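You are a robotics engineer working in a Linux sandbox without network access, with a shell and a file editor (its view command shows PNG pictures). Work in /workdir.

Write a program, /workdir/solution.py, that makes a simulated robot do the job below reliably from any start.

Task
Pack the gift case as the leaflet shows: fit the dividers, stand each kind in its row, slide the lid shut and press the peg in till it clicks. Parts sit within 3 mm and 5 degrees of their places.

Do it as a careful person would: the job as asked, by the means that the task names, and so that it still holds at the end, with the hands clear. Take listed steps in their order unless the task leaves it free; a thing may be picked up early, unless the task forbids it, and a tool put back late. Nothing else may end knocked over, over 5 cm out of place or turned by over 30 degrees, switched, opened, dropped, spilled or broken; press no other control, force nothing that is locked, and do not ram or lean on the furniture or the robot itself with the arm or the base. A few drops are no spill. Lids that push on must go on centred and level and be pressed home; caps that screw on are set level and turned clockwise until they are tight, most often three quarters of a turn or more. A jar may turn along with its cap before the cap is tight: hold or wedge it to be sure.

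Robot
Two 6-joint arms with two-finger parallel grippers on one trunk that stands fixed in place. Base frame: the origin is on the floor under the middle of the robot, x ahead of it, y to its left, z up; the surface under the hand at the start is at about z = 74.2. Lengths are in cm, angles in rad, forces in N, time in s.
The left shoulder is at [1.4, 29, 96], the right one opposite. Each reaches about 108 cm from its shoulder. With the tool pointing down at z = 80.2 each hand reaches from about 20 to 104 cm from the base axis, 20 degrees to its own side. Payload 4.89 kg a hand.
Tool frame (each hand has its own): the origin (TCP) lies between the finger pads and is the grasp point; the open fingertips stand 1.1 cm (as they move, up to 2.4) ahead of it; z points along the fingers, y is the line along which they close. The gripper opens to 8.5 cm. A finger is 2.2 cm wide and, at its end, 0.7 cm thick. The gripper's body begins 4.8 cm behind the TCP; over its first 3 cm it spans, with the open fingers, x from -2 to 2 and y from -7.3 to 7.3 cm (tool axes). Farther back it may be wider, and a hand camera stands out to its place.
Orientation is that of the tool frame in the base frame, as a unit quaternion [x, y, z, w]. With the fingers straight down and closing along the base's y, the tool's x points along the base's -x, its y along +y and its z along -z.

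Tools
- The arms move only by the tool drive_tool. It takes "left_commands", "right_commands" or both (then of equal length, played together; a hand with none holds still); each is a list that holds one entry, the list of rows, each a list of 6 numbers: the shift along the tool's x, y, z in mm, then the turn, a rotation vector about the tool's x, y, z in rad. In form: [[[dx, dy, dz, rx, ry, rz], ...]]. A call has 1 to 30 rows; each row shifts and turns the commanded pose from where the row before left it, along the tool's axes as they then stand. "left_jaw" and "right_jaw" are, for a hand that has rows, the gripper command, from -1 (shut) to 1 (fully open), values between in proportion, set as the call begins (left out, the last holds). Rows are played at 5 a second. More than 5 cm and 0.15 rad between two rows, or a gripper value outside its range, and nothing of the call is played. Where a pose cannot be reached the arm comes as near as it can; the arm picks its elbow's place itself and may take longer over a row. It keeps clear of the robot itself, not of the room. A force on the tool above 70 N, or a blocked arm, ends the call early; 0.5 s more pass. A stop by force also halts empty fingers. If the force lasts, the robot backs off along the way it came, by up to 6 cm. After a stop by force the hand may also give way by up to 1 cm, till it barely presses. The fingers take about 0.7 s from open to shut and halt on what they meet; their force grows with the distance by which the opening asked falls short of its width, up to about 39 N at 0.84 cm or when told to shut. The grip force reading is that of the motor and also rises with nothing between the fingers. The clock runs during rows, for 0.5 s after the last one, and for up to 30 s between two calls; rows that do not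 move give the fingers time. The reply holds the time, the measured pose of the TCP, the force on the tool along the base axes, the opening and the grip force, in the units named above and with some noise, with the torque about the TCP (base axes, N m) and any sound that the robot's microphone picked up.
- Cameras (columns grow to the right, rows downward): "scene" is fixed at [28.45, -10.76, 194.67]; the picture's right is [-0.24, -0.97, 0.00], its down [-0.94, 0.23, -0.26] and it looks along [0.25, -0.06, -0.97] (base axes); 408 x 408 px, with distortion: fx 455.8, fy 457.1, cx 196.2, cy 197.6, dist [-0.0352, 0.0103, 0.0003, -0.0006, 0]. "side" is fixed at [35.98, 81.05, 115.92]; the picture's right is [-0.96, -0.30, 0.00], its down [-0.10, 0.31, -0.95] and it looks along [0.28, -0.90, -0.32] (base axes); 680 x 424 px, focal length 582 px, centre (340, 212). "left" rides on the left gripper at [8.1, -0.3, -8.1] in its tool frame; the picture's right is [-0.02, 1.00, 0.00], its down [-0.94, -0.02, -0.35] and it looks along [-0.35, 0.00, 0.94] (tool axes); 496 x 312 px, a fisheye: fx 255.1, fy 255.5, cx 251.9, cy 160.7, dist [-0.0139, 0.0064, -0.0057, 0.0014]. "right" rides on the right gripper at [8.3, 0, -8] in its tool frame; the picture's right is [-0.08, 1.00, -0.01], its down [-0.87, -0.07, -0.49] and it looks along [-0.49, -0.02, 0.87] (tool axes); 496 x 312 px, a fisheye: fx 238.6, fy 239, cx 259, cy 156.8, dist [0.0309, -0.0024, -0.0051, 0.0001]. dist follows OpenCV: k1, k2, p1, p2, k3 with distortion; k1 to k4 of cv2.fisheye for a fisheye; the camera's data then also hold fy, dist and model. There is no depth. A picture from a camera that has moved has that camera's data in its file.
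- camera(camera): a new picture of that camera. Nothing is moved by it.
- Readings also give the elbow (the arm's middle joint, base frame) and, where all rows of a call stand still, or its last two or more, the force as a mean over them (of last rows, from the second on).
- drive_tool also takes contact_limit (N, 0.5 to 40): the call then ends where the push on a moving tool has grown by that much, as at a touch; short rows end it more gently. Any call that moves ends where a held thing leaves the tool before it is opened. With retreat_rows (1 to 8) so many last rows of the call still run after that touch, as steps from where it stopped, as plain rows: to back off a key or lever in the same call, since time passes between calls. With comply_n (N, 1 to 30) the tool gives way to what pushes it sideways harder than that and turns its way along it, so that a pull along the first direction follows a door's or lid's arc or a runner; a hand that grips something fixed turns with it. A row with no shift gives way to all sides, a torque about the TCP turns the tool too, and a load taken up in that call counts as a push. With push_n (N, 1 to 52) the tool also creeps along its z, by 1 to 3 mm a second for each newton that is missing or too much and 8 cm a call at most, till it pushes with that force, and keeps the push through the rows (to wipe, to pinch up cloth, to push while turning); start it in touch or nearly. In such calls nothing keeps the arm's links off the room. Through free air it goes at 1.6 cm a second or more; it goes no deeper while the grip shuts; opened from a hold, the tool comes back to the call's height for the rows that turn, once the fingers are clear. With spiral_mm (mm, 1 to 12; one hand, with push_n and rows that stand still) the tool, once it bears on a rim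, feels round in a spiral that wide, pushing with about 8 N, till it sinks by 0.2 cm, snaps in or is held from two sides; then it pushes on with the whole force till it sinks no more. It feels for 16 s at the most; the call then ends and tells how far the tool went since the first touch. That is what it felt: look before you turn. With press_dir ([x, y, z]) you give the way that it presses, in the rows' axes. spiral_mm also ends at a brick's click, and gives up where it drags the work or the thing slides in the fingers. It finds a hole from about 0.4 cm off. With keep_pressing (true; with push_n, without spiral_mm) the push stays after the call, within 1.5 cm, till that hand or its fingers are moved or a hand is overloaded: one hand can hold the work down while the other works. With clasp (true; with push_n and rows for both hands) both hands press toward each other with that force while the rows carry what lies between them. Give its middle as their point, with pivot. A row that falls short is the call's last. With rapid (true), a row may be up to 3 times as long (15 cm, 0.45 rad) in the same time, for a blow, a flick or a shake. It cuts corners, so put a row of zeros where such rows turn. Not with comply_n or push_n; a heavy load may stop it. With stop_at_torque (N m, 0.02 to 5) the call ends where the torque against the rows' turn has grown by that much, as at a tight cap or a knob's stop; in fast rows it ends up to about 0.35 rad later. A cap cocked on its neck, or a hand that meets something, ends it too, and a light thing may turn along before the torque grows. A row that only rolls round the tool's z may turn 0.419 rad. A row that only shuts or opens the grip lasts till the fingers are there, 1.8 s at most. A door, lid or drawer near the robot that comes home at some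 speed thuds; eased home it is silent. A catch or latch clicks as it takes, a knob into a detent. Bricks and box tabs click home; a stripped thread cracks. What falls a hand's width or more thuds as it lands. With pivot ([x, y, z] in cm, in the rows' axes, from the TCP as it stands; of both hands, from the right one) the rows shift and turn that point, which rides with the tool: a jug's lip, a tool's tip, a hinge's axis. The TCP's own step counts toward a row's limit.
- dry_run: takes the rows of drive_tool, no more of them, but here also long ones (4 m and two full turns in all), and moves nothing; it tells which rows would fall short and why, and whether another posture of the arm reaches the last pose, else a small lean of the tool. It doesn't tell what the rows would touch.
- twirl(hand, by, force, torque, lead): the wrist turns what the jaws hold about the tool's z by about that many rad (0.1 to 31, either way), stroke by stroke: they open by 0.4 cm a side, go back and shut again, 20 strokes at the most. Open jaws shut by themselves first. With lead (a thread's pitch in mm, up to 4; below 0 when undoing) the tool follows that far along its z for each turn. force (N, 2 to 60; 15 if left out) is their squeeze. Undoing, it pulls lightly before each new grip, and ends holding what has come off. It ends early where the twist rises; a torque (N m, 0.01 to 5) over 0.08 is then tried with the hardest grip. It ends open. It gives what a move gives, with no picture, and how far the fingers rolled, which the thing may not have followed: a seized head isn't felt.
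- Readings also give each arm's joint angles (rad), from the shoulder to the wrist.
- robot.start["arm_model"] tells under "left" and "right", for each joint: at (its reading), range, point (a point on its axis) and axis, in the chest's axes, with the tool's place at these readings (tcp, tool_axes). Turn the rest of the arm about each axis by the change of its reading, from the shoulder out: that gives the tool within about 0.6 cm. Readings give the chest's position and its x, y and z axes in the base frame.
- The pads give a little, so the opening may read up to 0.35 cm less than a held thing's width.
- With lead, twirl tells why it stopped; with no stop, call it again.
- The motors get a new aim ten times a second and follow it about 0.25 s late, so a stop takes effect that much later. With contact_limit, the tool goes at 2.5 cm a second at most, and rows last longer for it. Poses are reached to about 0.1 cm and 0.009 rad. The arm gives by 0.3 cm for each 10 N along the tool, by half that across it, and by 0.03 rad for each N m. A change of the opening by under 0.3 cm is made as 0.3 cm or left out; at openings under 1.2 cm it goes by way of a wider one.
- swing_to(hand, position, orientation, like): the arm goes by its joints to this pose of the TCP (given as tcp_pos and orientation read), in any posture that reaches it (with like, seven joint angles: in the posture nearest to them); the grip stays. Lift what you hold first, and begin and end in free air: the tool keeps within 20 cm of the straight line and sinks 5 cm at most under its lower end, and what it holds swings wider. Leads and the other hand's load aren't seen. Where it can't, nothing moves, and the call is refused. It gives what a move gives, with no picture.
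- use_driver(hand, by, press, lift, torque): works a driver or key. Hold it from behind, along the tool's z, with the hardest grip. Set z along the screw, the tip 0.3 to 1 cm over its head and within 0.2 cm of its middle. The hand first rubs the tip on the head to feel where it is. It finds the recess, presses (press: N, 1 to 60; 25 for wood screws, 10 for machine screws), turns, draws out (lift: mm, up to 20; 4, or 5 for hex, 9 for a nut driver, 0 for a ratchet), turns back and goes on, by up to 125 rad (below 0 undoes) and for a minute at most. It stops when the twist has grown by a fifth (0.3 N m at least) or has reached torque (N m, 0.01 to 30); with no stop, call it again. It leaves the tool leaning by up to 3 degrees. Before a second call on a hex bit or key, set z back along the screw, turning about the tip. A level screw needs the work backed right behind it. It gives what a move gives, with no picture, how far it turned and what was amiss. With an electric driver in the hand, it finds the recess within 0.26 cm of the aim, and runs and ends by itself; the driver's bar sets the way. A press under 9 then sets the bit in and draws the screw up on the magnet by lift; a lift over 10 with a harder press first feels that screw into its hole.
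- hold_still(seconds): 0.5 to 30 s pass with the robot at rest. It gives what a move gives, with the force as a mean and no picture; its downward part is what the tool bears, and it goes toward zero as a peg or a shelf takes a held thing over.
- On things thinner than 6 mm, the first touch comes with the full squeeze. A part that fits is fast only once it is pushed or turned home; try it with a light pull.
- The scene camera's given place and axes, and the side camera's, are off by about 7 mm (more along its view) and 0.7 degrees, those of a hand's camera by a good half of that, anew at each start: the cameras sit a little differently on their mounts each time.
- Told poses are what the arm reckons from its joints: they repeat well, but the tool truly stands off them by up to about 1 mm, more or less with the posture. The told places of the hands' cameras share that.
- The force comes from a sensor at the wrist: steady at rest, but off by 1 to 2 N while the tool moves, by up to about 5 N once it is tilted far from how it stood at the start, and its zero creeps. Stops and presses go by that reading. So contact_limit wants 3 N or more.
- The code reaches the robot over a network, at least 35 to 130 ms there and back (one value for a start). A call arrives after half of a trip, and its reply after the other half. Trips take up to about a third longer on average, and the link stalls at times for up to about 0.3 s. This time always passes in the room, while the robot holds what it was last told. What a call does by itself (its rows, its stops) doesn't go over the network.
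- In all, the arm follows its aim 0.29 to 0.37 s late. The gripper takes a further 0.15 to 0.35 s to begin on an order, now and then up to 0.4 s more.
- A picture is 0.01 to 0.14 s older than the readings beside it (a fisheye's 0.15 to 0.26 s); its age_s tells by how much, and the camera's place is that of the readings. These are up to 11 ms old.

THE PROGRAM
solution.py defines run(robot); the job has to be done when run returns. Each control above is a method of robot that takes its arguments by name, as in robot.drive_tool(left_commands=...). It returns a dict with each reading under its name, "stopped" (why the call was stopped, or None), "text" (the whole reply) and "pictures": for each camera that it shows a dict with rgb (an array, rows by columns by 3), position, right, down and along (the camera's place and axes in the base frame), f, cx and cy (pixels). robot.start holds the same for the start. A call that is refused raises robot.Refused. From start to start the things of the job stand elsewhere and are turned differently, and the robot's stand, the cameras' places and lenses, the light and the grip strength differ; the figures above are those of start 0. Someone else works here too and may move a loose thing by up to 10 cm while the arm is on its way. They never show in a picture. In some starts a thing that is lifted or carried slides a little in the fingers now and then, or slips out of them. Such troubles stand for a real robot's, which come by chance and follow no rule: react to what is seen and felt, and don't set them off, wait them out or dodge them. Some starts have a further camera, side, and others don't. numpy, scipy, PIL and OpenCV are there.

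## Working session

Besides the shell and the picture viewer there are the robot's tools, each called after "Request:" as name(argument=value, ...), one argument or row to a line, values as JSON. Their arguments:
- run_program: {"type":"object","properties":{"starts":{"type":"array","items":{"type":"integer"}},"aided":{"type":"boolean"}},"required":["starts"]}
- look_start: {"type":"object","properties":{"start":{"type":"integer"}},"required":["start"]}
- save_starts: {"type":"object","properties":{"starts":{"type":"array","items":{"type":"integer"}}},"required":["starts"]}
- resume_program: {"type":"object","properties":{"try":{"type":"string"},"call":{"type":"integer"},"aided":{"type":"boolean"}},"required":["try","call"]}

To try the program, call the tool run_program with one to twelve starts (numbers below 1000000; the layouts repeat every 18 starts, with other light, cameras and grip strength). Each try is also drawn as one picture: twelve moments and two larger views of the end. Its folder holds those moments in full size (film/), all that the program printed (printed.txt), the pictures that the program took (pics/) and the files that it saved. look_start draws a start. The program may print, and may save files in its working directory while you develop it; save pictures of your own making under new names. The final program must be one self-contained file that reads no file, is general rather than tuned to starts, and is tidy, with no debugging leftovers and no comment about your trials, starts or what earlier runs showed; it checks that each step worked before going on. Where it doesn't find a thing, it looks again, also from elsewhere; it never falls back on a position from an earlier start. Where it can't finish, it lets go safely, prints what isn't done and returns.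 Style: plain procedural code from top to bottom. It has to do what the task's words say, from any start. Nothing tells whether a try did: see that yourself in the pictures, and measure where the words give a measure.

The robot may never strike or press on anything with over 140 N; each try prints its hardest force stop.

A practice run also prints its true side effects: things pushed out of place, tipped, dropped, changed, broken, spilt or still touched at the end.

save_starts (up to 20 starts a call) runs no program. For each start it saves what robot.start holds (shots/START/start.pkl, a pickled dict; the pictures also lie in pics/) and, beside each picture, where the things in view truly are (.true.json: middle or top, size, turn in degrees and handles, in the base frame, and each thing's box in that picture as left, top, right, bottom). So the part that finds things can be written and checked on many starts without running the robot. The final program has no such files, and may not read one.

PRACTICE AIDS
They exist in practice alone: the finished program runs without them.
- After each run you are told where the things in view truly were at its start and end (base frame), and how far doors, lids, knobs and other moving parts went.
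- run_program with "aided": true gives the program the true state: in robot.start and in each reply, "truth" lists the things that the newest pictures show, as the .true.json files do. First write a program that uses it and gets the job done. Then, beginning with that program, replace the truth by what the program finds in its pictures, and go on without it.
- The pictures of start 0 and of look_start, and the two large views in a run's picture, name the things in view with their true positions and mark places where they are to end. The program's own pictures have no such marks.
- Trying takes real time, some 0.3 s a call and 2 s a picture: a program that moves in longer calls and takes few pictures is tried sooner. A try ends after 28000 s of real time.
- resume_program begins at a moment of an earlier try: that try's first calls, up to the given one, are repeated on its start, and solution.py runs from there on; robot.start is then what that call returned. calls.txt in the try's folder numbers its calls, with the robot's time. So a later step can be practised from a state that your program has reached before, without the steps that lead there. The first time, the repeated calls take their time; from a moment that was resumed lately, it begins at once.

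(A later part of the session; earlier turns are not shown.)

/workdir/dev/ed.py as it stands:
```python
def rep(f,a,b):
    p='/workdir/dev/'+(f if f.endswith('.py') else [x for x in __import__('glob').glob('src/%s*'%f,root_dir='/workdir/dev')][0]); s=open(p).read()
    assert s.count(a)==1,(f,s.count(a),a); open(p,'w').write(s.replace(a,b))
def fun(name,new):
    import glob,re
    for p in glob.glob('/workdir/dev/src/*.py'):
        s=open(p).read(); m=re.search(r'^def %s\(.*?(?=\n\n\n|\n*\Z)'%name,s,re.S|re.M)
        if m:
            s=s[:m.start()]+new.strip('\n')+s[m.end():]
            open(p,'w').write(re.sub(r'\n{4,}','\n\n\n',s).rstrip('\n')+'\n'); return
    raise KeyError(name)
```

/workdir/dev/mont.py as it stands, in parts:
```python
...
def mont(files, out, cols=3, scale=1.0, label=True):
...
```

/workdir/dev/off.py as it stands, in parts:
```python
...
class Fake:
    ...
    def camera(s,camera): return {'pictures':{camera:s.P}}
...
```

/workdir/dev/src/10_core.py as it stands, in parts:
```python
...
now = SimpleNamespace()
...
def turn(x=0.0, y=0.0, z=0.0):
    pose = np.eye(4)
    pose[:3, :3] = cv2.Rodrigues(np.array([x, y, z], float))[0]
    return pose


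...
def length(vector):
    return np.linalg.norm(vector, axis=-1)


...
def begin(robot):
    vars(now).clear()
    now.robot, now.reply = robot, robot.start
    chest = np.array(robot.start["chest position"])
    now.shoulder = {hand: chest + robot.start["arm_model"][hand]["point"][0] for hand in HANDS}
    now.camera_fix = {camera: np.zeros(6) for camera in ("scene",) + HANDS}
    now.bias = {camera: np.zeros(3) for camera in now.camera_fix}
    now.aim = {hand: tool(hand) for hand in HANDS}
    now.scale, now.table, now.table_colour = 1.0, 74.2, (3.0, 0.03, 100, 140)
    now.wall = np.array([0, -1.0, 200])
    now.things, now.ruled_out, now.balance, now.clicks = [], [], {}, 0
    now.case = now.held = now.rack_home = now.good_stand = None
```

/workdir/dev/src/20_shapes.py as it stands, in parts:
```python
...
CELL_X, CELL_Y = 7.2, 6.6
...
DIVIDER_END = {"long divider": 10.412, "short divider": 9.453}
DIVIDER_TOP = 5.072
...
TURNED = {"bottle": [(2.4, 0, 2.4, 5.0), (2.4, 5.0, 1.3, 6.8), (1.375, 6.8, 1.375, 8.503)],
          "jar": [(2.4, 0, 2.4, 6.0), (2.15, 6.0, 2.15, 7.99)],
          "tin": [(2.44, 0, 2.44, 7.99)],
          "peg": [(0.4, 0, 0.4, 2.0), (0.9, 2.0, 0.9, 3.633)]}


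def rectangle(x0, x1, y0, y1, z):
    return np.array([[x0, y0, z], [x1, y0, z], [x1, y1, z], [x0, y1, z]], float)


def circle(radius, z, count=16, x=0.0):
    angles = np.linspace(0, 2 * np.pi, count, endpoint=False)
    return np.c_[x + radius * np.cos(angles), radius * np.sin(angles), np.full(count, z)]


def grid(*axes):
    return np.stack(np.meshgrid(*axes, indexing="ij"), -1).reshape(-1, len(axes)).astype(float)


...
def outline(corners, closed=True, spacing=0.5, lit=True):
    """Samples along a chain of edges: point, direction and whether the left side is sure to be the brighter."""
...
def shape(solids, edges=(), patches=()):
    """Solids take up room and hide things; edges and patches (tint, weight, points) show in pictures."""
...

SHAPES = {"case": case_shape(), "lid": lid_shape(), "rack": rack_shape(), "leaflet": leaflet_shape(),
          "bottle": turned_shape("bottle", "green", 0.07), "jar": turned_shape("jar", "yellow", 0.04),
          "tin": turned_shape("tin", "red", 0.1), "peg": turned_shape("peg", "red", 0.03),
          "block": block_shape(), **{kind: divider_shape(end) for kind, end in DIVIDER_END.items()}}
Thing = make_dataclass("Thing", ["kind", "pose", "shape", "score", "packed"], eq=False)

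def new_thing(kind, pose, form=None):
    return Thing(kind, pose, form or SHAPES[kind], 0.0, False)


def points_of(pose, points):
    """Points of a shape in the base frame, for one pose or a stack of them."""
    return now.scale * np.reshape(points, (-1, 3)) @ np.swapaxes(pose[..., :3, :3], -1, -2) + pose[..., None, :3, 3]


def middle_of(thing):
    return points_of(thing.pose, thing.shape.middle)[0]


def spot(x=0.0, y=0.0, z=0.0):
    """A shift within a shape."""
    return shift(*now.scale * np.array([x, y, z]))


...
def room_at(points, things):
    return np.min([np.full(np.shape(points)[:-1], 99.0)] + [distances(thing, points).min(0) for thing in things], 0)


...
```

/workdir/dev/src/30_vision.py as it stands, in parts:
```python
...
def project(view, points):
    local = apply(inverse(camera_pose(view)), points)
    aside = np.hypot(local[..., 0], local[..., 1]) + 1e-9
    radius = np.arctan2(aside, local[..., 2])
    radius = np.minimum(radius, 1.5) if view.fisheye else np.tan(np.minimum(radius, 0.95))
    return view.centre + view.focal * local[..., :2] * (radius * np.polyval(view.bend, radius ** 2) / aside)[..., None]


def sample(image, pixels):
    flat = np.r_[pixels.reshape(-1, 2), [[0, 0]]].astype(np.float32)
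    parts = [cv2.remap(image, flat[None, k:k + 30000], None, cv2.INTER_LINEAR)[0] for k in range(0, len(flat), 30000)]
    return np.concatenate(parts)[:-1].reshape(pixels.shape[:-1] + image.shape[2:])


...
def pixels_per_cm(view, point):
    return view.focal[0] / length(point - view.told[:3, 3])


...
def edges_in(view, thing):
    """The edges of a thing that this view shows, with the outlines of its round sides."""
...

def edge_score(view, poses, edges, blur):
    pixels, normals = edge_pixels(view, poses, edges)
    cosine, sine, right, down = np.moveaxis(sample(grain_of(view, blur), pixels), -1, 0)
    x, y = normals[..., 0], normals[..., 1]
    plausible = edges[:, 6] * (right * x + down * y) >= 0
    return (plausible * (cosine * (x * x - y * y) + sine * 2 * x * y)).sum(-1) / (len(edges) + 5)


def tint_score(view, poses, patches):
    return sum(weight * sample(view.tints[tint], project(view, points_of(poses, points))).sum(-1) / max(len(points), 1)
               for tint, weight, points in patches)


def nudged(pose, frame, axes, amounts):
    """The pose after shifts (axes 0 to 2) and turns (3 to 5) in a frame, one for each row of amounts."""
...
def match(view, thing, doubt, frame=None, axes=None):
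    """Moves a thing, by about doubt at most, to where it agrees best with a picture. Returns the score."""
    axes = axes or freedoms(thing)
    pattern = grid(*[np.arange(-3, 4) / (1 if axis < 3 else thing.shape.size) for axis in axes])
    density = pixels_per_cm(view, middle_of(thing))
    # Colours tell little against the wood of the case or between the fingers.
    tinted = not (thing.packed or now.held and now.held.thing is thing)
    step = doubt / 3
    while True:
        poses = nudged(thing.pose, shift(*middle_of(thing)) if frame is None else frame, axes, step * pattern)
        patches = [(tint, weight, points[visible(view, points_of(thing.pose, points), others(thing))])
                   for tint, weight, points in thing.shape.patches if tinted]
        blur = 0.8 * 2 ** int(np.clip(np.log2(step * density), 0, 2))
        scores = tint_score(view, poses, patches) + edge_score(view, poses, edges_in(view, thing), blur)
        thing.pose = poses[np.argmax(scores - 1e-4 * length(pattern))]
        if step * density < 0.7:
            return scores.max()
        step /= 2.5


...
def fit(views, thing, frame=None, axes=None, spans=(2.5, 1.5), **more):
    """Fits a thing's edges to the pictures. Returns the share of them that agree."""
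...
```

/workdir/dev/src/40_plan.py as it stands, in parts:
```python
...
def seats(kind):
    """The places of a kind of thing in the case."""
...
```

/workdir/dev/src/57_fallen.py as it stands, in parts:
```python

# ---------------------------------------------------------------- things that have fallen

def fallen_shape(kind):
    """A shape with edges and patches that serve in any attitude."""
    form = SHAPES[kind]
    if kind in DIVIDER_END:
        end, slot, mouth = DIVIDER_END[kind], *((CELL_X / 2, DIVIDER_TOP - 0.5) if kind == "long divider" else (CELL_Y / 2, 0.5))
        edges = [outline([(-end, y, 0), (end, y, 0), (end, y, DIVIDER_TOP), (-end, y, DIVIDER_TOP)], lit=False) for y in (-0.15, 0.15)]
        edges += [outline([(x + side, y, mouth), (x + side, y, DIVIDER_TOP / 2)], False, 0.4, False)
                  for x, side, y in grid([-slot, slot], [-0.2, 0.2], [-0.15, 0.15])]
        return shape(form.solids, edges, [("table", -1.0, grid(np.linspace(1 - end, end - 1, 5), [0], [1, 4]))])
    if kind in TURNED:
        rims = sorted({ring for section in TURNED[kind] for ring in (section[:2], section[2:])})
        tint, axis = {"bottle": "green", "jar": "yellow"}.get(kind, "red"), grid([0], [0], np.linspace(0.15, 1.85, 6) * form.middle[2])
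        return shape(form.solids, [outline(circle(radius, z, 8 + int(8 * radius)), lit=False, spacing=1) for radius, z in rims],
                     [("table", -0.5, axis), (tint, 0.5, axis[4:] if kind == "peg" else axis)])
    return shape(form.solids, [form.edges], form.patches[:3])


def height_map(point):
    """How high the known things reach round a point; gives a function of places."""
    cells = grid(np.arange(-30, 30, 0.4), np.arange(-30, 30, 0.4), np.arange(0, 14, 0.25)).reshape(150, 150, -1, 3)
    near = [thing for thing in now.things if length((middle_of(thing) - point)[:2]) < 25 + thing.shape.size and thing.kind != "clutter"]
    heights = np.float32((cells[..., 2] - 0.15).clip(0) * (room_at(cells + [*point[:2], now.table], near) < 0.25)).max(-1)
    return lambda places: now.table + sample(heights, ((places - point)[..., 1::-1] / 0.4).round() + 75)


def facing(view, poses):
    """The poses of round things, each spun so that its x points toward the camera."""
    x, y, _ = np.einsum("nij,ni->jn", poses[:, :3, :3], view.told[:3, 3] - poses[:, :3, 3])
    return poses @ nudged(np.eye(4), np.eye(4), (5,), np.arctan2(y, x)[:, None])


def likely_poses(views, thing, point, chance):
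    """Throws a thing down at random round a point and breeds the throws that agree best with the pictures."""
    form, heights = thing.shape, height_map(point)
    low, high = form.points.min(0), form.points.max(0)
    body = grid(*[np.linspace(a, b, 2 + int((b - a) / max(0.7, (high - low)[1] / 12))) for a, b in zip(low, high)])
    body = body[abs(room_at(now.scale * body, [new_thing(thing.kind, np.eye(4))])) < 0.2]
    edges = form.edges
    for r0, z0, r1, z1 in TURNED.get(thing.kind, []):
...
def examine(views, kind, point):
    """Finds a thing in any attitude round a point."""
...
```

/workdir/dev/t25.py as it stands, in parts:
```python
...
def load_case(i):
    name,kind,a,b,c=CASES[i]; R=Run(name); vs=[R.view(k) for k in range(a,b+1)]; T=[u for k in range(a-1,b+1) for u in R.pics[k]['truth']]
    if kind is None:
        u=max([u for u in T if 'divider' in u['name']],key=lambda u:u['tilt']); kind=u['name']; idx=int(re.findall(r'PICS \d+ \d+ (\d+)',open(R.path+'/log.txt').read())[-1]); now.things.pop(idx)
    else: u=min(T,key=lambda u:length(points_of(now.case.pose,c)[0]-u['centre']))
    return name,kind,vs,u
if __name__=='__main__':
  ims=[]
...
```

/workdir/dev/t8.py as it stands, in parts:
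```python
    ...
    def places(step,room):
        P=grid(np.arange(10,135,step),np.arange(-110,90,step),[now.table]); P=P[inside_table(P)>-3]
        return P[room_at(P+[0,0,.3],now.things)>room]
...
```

View /workdir/v/a.png

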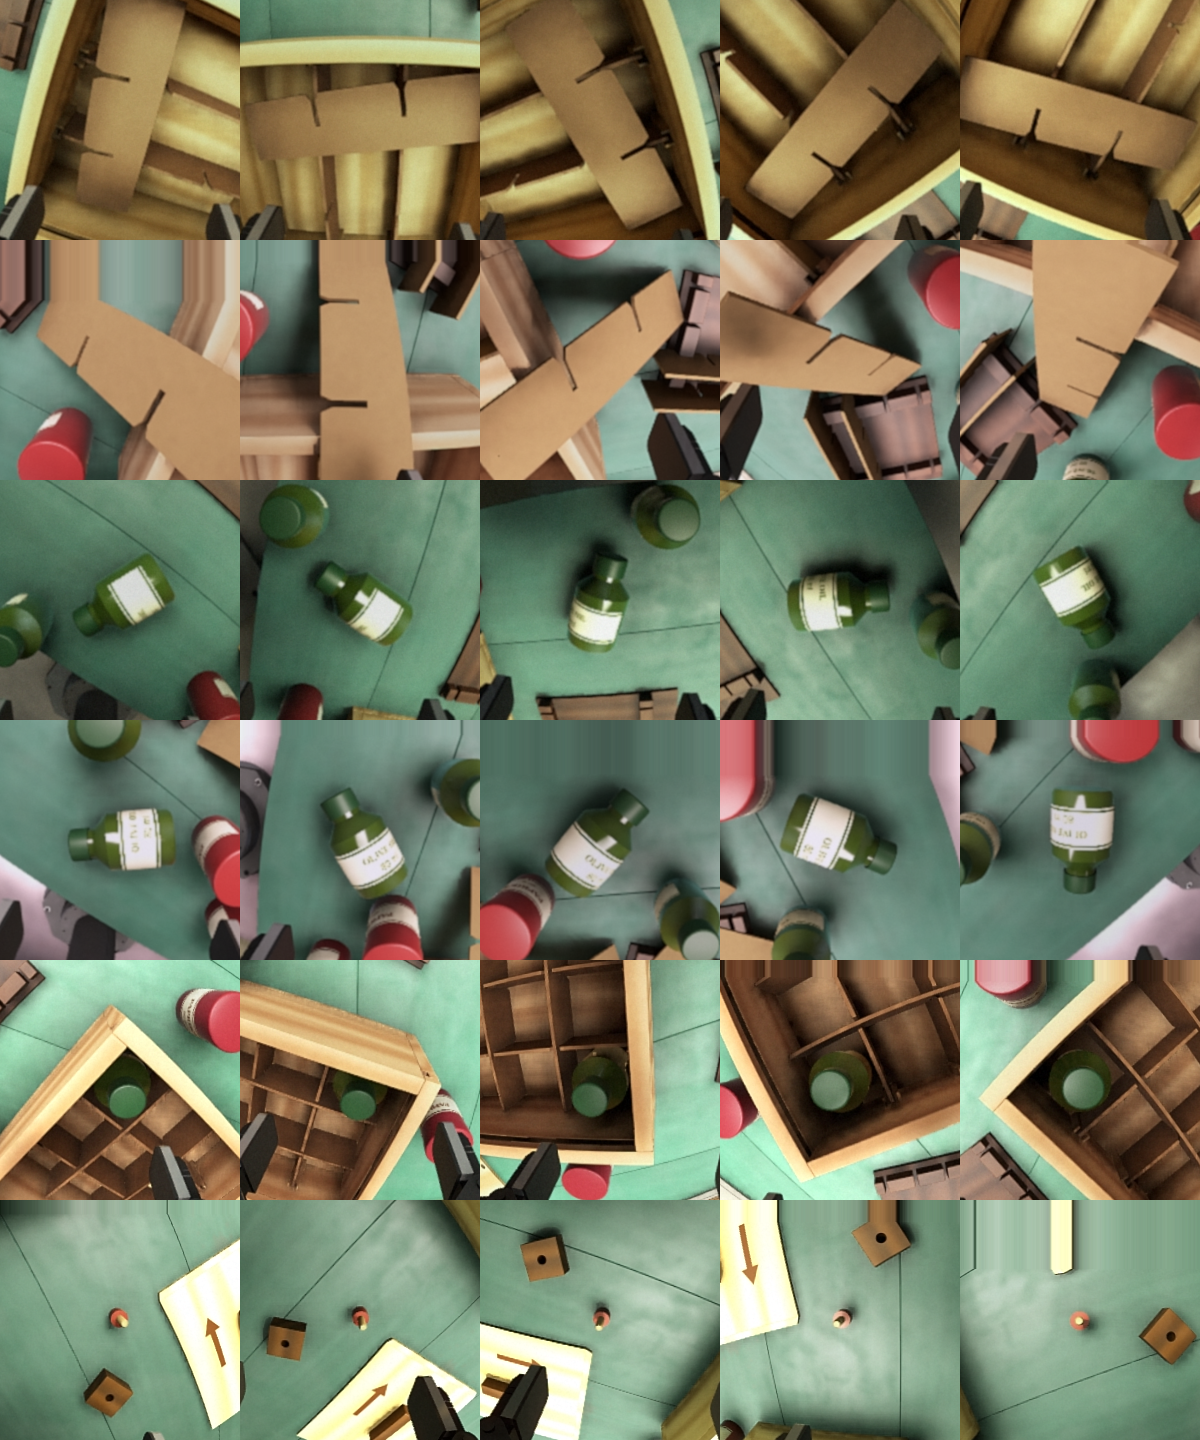

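```bash
cd /workdir && cat > dev/t26.py <<'E'
exec(open('/workdir/dev/t25.py').read().split("if __name__")[0])
ims=[]
for i in (6,18,21,37,7):
    name,kind,vs,u=load_case(i)
    b=max(examine(vs,kind,np.r_[u['centre'][:2],now.table+5]),key=lambda t:t.score); print(kind,b.score,length(middle_of(b)-u['centre']))
    v=vs[1]; P=facing(v,b.pose[None])[0]
    zs=np.arange(9.5,-1,-0.02); an=np.arange(-1.3,1.3,0.01)
    g=grid(zs,an); pts=np.c_[2.42*np.cos(g[:,1]),2.42*np.sin(g[:,1]),g[:,0]]
    im=sample(v.rgb,project(v,points_of(P,pts))).reshape(len(zs),len(an),3)[...,::-1].astype(np.uint8).copy()
    for z in range(0,10): cv2.line(im,(0,int((9.5-z)*50)),(40,int((9.5-z)*50)),(255,0,255),1); cv2.putText(im,str(z),(2,int((9.5-z)*50)-2),0,0.4,(255,0,255))
    ims.append(im)
mont(ims,'v/a.png',5,1)
E
python3 dev/t26.py
```

```text
jar 1.6225885835590779 0.13360984685745306
jar 1.5063202919509906 0.18295769763810452
bottle 1.2481270827030921 0.06487398183825047
tin 1.584056560725539 0.01837030188091843
tin 1.7766741381351547 0.12737338420529212
```

View /workdir/v/a.png

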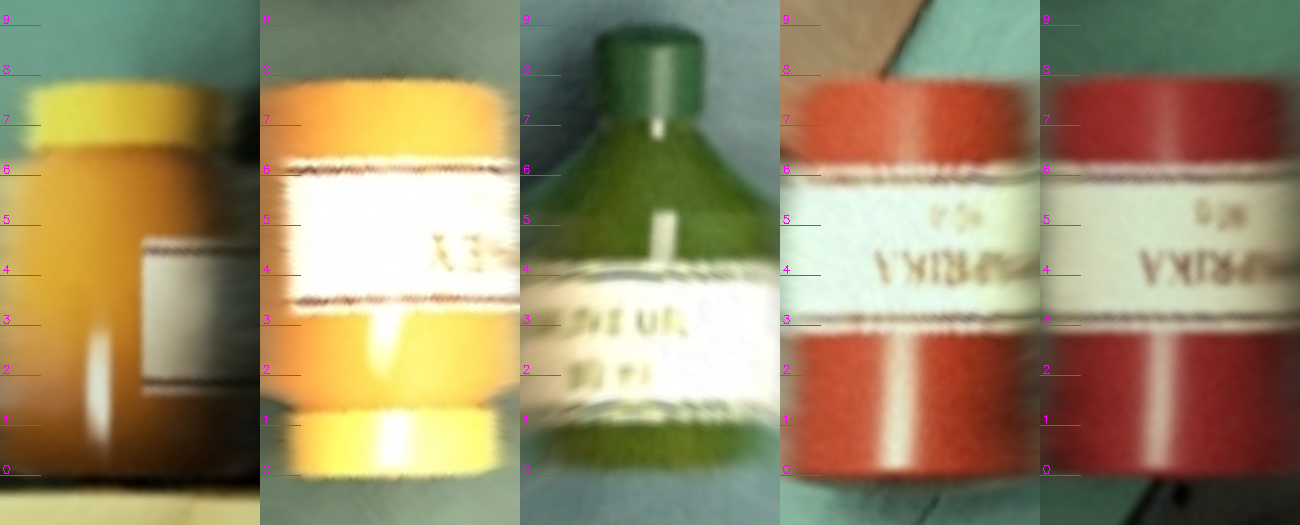

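```bash
cd /workdir && cat > dev/e1.py <<'E'
exec(open('/workdir/dev/ed.py').read())
rep('20','''          "peg": [(0.4, 0, 0.4, 2.0), (0.9, 2.0, 0.9, 3.633)]}
''','''          "peg": [(0.4, 0, 0.4, 2.0), (0.9, 2.0, 0.9, 3.633)]}
# The rings that show on them from the side (ends, labels, caps): radius and height.
RINGS = {"bottle": [(2.4, 0), (2.4, 1.05), (2.4, 4.25), (1.375, 6.8), (1.375, 8.5)],
         "jar": [(2.4, 0), (2.4, 1.62), (2.4, 4.72), (2.15, 6.6), (2.15, 7.99)],
         "tin": [(2.4, 0), (2.4, 1.78), (2.4, 5.16), (2.4, 7.99)],
         "peg": [(0.4, 0), (0.9, 2.0), (0.9, 3.633)]}
''')
rep('20','''

SHAPES = {''','''

def fallen_shape(kind):
    """A shape with edges and patches that serve in any attitude."""
    form = SHAPES[kind]
    if kind in DIVIDER_END:
        end = DIVIDER_END[kind]
        slot, mouth = (CELL_X / 2, DIVIDER_TOP - 0.5) if kind == "long divider" else (CELL_Y / 2, 0.5)
        edges = [outline([(-end, y, 0), (end, y, 0), (end, y, DIVIDER_TOP), (-end, y, DIVIDER_TOP)], lit=False) for y in (-0.15, 0.15)]
        edges += [outline([(x + side, y, mouth), (x + side, y, DIVIDER_TOP / 2)], False, 0.4, False)
                  for x, side, y in grid([-slot, slot], [-0.2, 0.2], [-0.15, 0.15])]
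        return shape(form.solids, edges, [("table", -1.0, grid(np.linspace(1 - end, end - 1, 5), [0], [1, 4]))])
    if kind in TURNED:
        tint, axis = {"bottle": "green", "jar": "yellow"}.get(kind, "red"), np.outer(np.linspace(0.15, 1.85, 6), form.middle)
        return shape(form.solids, [outline(circle(radius, z, 8 + int(8 * radius)), spacing=1, lit=False) for radius, z in RINGS[kind]],
                     [("table", -0.5, axis), (tint, 0.5, axis[4:] if kind == "peg" else axis)])
    return shape(form.solids, [form.edges], [(tint, 0.4 * weight, points) for tint, weight, points in form.patches[:3]])


SHAPES = {''')
rep('20','''Thing = make_dataclass''','''FALLEN = {kind: fallen_shape(kind) for kind in (*DIVIDER_END, *TURNED, "lid")}
Thing = make_dataclass''')
open('/workdir/dev/src/57_fallen.py','w').write('''

# ---------------------------------------------------------------- things that have fallen

def height_map(point):
    """How high the known things reach round a point; gives a function of places."""
    cells = grid(np.arange(-30, 30, 0.4), np.arange(-30, 30, 0.4), np.arange(0, 14, 0.25)).reshape(150, 150, -1, 3)
    near = [thing for thing in now.things if length((middle_of(thing) - point)[:2]) < 25 + thing.shape.size and thing.kind != "clutter"]
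    heights = np.float32((cells[..., 2] - 0.15).clip(0) * (room_at(cells + [*point[:2], now.table], near) < 0.25)).max(-1)
    return lambda places: now.table + sample(heights, ((places - point)[..., 1::-1] / 0.4).round() + 75)


def facing(view, poses):
    """The poses of round things, each spun so that its x points toward the camera."""
    x, y, _ = np.einsum("nij,ni->jn", poses[:, :3, :3], view.told[:3, 3] - poses[:, :3, 3])
    return poses @ nudged(np.eye(4), np.eye(4), (5,), np.arctan2(y, x)[:, None])


def likely_poses(views, kind, point):
    """Throws a kind of thing down at random round a point and breeds the throws that agree best with the pictures."""
    form, heights, chance, count = FALLEN[kind], height_map(point), now.chance, 60000
    low, high = form.points.min(0), form.points.max(0)
    skin = grid(*[np.linspace(a, b, 2 + int((b - a) / max(0.7, (high - low)[1] / 12))) for a, b in zip(low, high)])
    skin = skin[abs(room_at(now.scale * skin, [new_thing(kind, np.eye(4))])) < 0.2] * [0.9, 0.9, 1]
    edges = np.vstack([form.edges] + [outline([(0.1 * r0, side * r0, z0), (0.1 * r1, side * r1, z1)], False, form.size / 30, False)
                                      for r0, z0, r1, z1 in TURNED.get(kind, []) for side in (-1, 1)])
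    tips = chance.uniform(-np.pi, np.pi, (count, 3)) * ([1, 0.15, 0.15] if kind == "lid" else [1, 0.3, 1])
    tips[:, 1:] = np.where(chance.random((count, 2)) < 0.5, np.pi / 2 * (tips[:, 1:] / [9, np.pi / 2]).round(), tips[:, 1:])
    throws = np.c_[point + chance.normal(0, 5.5, (count, 3)), tips]
    for spread in (1.6, 1.3, 1.0, 0.7, 0.5, 0.3, 0.2):
        poses = np.tile(np.eye(4), (len(throws), 1, 1))
        poses[:, :3, 3], poses[:, :3, :3] = throws[:, :3], Rotation.from_euler("ZYX", throws[:, 3:]).as_matrix()
        poses = poses @ spot(*-form.middle)
        if spread > 0.6:
            skins = (points_of(part, skin) for part in np.array_split(poses, 20))
            rise = np.concatenate([(heights(points) - points[..., 2]).max(1) for points in skins])
            poses[:, 2, 3] += rise
            throws[:, 2] += rise
        scores = 0
        for view in views:
            shown = facing(view, poses) if kind in TURNED else poses
            blur = blur_for(0.6 * spread * pixels_per_cm(view, point))
            scores += edge_score(view, shown, chance.choice(edges, 40, replace=False), blur) + tint_score(view, shown, form.patches)
        best = np.argsort(-scores)[:5000]
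        # Only one is kept of those that lie alike, so that the first good throw doesn't crowd out the rest.
        niches = np.c_[throws[best, :3] / 2.5, 2 * abs(poses[best, :3, 0 if kind in DIVIDER_END else 2]), 1.5 * poses[best, 2, 2]]
        best = best[np.sort(np.unique(niches.round(), axis=0, return_index=True)[1])][:int(250 * spread)]
        throws = np.repeat(throws[best], 15000 // len(best), 0)
        throws += chance.normal(0, spread, throws.shape) * chance.random((len(throws), 1)) / [1, 1, 1, form.size, form.size, 3]
    return poses[best]


def examine(views, kind, point):
    """The likeliest pose, in any attitude, of a kind of thing round a point."""
    form, trials = FALLEN[kind], []
    flips = [np.eye(4), spot(*form.middle) @ (turn(z=np.pi) if kind == "lid" else turn(x=np.pi)) @ spot(*-form.middle)]
    poses = [pose @ flip for pose in likely_poses(views, kind, point)[:6] for flip in flips]
    for pose in poses + [now.case.pose @ seat for seat in seats(kind)]:
        trial = new_thing(kind, pose, form)
        trial.score = fit(views, trial, axes=range(6), spans=(4, 2.5, 1.5))
        trial.score += np.mean([edge_score(view, trial.pose, edges_in(view, trial), 0.8) + tint_score(view, trial.pose, form.patches)
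                                for view in views])
        trials.append(trial)
    return trials
''')
rep('30','''def edge_score(''','''def blur_for(pixels):
    return 0.8 * 2 ** int(np.clip(np.log2(pixels), 0, 2))


def edge_score(''')
rep('30','''        blur = 0.8 * 2 ** int(np.clip(np.log2(step * density), 0, 2))
        scores = tint_score(view, poses, patches) + edge_score(view, poses, edges_in(view, thing), blur)
''','''        scores = tint_score(view, poses, patches) + edge_score(view, poses, edges_in(view, thing), blur_for(step * density))
''')
rep('10','''    now.wall = np.array([0, -1.0, 200])
''','''    now.wall, now.chance = np.array([0, -1.0, 200]), np.random.default_rng(0)
''')
E
python3 dev/e1.py && (python3 dev/t25.py "range(0,50,2)" v/a.png > v/a.txt & python3 dev/t25.py "range(1,50,2)" v/b.png > v/b.txt; wait; sort -n v/a.txt v/b.txt)
```

```text
0 234 tin tilt 11/0 score 1.45 err 0.78 rank 11 wrong 0.99 13s
1 234 tin tilt 1/0 score 1.66 err 0.12 rank 3 wrong 0.52 12s
2 234 peg tilt 105/105 score 1.78 err 0.06 rank 8 wrong 0.13 11s
3 234 lid tilt 6/6 score 2.38 err 0.04 rank 10 wrong 0.76 12s
4 235 short divider tilt 88/88 score 1.42 err 0.02 rank 2 wrong 0.68 13s
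5 235 bottle tilt 87/90 score 1.24 err 0.17 rank 2 wrong 0.80 11s
6 235 jar tilt 90/90 score 1.59 err 0.08 rank 0 wrong 0.46 14s
7 235 tin tilt 88/89 score 1.81 err 0.11 rank 4 wrong 0.77 11s
8 236 long divider tilt 1/92 score 0.95 err 15.88 rank 12 wrong 0.95 13s
9 236 short divider tilt 92/92 score 1.62 err 0.11 rank 4 wrong 1.07 12s
10 236 short divider tilt 89/91 score 1.60 err 0.07 rank 2 wrong 1.23 12s
11 236 bottle tilt 90/90 score 1.38 err 0.06 rank 4 wrong 0.73 11s
12 236 jar tilt 0/0 score 1.77 err 0.14 rank 3 wrong 1.35 11s
13 236 tin tilt 0/0 score 1.91 err 0.12 rank 2 wrong 0.32 12s
14 237 jar tilt 0/0 score 1.83 err 0.13 rank 12 wrong 1.45 13s
15 237 tin tilt 0/0 score 1.86 err 0.04 rank 0 wrong 0.34 12s
16 238 jar tilt 0/0 score 1.66 err 0.15 rank 2 wrong 0.66 13s
17 238 tin tilt 0/0 score 1.84 err 0.16 rank 14 wrong 1.31 12s
18 238 jar tilt 90/90 score 1.50 err 0.12 rank 2 wrong 1.37 13s
19 238 peg tilt 21/180 score 1.21 err 1.65 rank 4 wrong 1.21 10s
20 238 lid tilt 0/0 score 2.26 err 0.13 rank 0 wrong 1.39 15s
21 242 bottle tilt 90/90 score 1.53 err 0.04 rank 4 wrong 0.83 13s
22 242 tin tilt 0/0 score 1.82 err 0.08 rank 6 wrong 1.22 13s
23 242 jar tilt 0/0 score 1.90 err 0.08 rank 0 wrong 1.45 14s
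24 242 lid tilt 0/0 score 2.42 err 0.10 rank 6 wrong 0.93 14s
25 245 long divider tilt 0/0 score 1.34 err 0.06 rank 12 wrong 1.10 15s
26 245 long divider tilt 90/92 score 1.69 err 0.03 rank 10 wrong 0.86 13s
27 245 short divider tilt 0/0 score 1.73 err 3.47 rank 1 wrong 1.73 14s
28 245 short divider tilt 86/40 score 1.40 err 10.48 rank 0 wrong 1.40 13s
29 245 bottle tilt 0/0 score 1.54 err 0.04 rank 4 wrong 1.53 12s
30 245 jar tilt 0/0 score 1.91 err 0.12 rank 4 wrong 1.29 12s
31 245 tin tilt 81/83 score 1.65 err 0.07 rank 8 wrong 0.82 12s
32 248 bottle tilt 0/0 score 1.19 err 0.13 rank 12 wrong 0.83 12s
33 248 jar tilt 0/0 score 1.77 err 0.19 rank 2 wrong 1.16 12s
34 248 lid tilt 0/0 score 2.36 err 0.08 rank 6 wrong 1.21 12s
35 251 jar tilt 0/0 score 1.76 err 6.90 rank 12 wrong 1.76 12s
36 251 tin tilt 89/90 score 1.41 err 0.05 rank 4 wrong 0.73 12s
37 251 tin tilt 89/89 score 1.68 err 0.03 rank 2 wrong 0.81 12s
38 251 peg tilt 94/95 score 1.69 err 0.10 rank 4 wrong 1.28 10s
39 251 lid tilt 0/0 score 2.30 err 0.05 rank 8 wrong 1.38 12s
40 t18 long divider tilt 117/117 score 1.38 err 0.09 rank 0 wrong 0.99 13s
41 t19 long divider tilt 50/45 score 1.46 err 0.10 rank 7 wrong 1.15 13s
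42 t21 long divider tilt 90/90 score 1.81 err 0.03 rank 0 wrong 0.58 13s
43 t22 short divider tilt 50/45 score 1.53 err 0.16 rank 4 wrong 0.32 12s
44 t24 long divider tilt 50/45 score 1.58 err 0.27 rank 2 wrong 1.21 13s
45 t25 long divider tilt 49/45 score 1.37 err 0.33 rank 0 wrong 0.85 14s
```

```bash
cd /workdir && for d in runs/018_*; do echo "== $d $(cat $d/printed.txt | head -2 | cut -c1-150)"; tac $d/log.txt | sed '/PLACED lid/q' | tac | grep -A14 "fetched peg" | tail -12 | grep -v "locate\|FETCH\|SET\|lower" | cut -c1-130; done 2>/dev/null | head -90
```

```text
== runs/018_start216 Stopped: the fingers missed the jar. Not done: jar, tin, lid, peg.
== runs/018_start217 
 955.5  fetched peg right cost 3.40 w 1.81 1.81 slack 2.40 hold [-2.02 -0.    3.53] lean 1.02
 966.3   brought pic 84 err [-0.   -0.02 -0.1 ] tilt 0.2/2
 968.0    touch [ 1.9 -0.2 -0.7] [68.71 -5.94 87.64]
 980.7    touch [-0.1  0.2 -0.1] [67.64 -4.32 90.14]
1001.8    SOUND heard snap
1008.0   pressed -0.06 1
1012.3 END cpu 144.79
== runs/018_start219 
1030.8  fetched peg right cost 3.02 w 1.88 1.88 slack 2.40 hold [-2.14  0.    3.56] lean 1.02
1040.8   brought pic 85 err [-0.02  0.04 -0.1 ] tilt 0.1/3
1042.7    touch [-0.6  0.6  1. ] [ 77.81 -15.84  87.7 ]
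1075.0    touch [0.2 0.  1.6] [ 77.33 -14.02  89.07]
1088.4    SOUND heard snap
1094.7   pressed -0.03 1
1099.2 END cpu 154.04
== runs/018_start220 Stopped: the dividers are not where they were. Not done: long divider, short divider, bottle, jar, tin, lid, peg.
== runs/018_start222 Stopped: the long divider does not go down. Not done: long divider, short divider, bottle, jar, tin, lid, peg.
While tidying up: the left hand was stopped on its way: stopped in row 9 (left hand): the force on the tool changed by as much as was asked; the comma
== runs/018_start223 
1037.1    touch [-0.4 -0.1  0.7] [ 51.71 -22.86  76.6 ]
1065.2  fetched peg right cost 2.97 w 1.82 1.78 slack 2.40 hold [-2.04 -0.    3.53] lean 1.02
1075.5   brought pic 91 err [ 0.06 -0.14  0.1 ] tilt 0.2/2
1077.1    touch [ 1.1 -2.1  0.4] [ 80.16 -26.39  87.17]
1090.5    touch [-0.3  0.   0.4] [ 79.84 -24.37  89.63]
1109.7    SOUND heard snap
1115.5   pressed -0.09 1
1119.5 END cpu 168.07
== runs/018_start224 Stopped: the peg can't be brought within reach. Not done: peg.
== runs/018_start226 
 890.0    touch [0.8 0.3 1.3] [ 65.77 -12.09  76.15]
 916.5  fetched peg right cost 3.45 w 1.70 1.69 slack 2.40 hold [ 1.06 -0.    4.  ] lean 0.70
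 925.3   brought pic 87 err [0.01 0.03 0.09] tilt 0.1/2
 926.9    touch [ 2.3 -0.8 -2.2] [ 60.05 -51.11  86.19]
 939.1    touch [0.9 0.2 0.8] [ 61.07 -49.73  88.15]
 954.4    SOUND heard snap
 960.2   pressed -0.09 1
 963.5 END cpu 125.34
== runs/018_start227 Stopped: the right hand was stopped on its way: stopped in row 13 (right hand): the arm was blocked; the commanded pose is now the measured one. Not d
1077.2    STOP stopped in row 3 (right hand): it sank and bears again, or is held from two sides; the com [2.1 1.4 1.6] [ 71.1  -1
1109.3   pressed -0.70 0
1109.3 !! TROUBLE the peg has not clicked (pic 87)
1114.7   case right pic 88 0.83 err [-0.04 -0.05 -0.05] yaw 0.1 tilt 0.0/0
1122.4 survey pic 89 case(69,1|0.8) rack(77,34|2.1) leaf(103,21|3.2) clut(68,-33|3.9) clut(118,-42|10.6) missing ['peg']
1122.4 HUNT peg
1125.1 survey pic 90 case(69,1|0.8) rack(77,34|2.1) leaf(103,21|3.2) clut(68,-33|3.9) clut(118,-42|10.4) missing ['peg']
1179.2    STOP stopped in row 13 (right hand): the arm was blocked; the commanded pose is now the measure [ 0.7 -0.4  0.9] [ 77.84
1182.8 !! TROUBLE the right hand was stopped on its way: stopped in row 13 (right hand): the arm was blocked; the commanded pose i
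1190.0   case right pic 99 0.84 err [-0.05 -0.02 -0.05] yaw 0.1 tilt 0.0/0
1195.9 survey pic 100 case(69,1|0.8) rack(77,34|2.1) leaf(103,21|3.2) clut(68,-33|3.9) clut(118,-42|10.6) missing ['peg']
1195.9 HUNT peg
== runs/018_start229 Stopped: the dividers are not where they were. Not done: long divider, short divider, bottle, jar, tin, lid, peg.
== runs/018_start230 Stopped: the right hand was stopped on its way: stopped in row 12 (right hand): the arm was blocked; the commanded pose is now the measured one. Not d
== runs/018_start232 
 982.4    touch [0.1 0.7 1.2] [ 57.43 -12.3   76.6 ]
1013.3  fetched peg right cost 2.47 w 1.93 1.91 slack 2.40 hold [-2.23 -0.    3.58] lean 1.02
1021.3   brought pic 83 err [-0.08  0.09 -0.08] tilt 0.2/2
1023.1    touch [-0.8 -0.9  2.8] [ 76.13 -19.48  87.99]
1037.0    touch [-0.2  0.1  1.7] [ 75.54 -17.68  90.75]
1058.2    SOUND heard snap
1064.3   pressed -0.02 1
1068.5 END cpu 127.14
```

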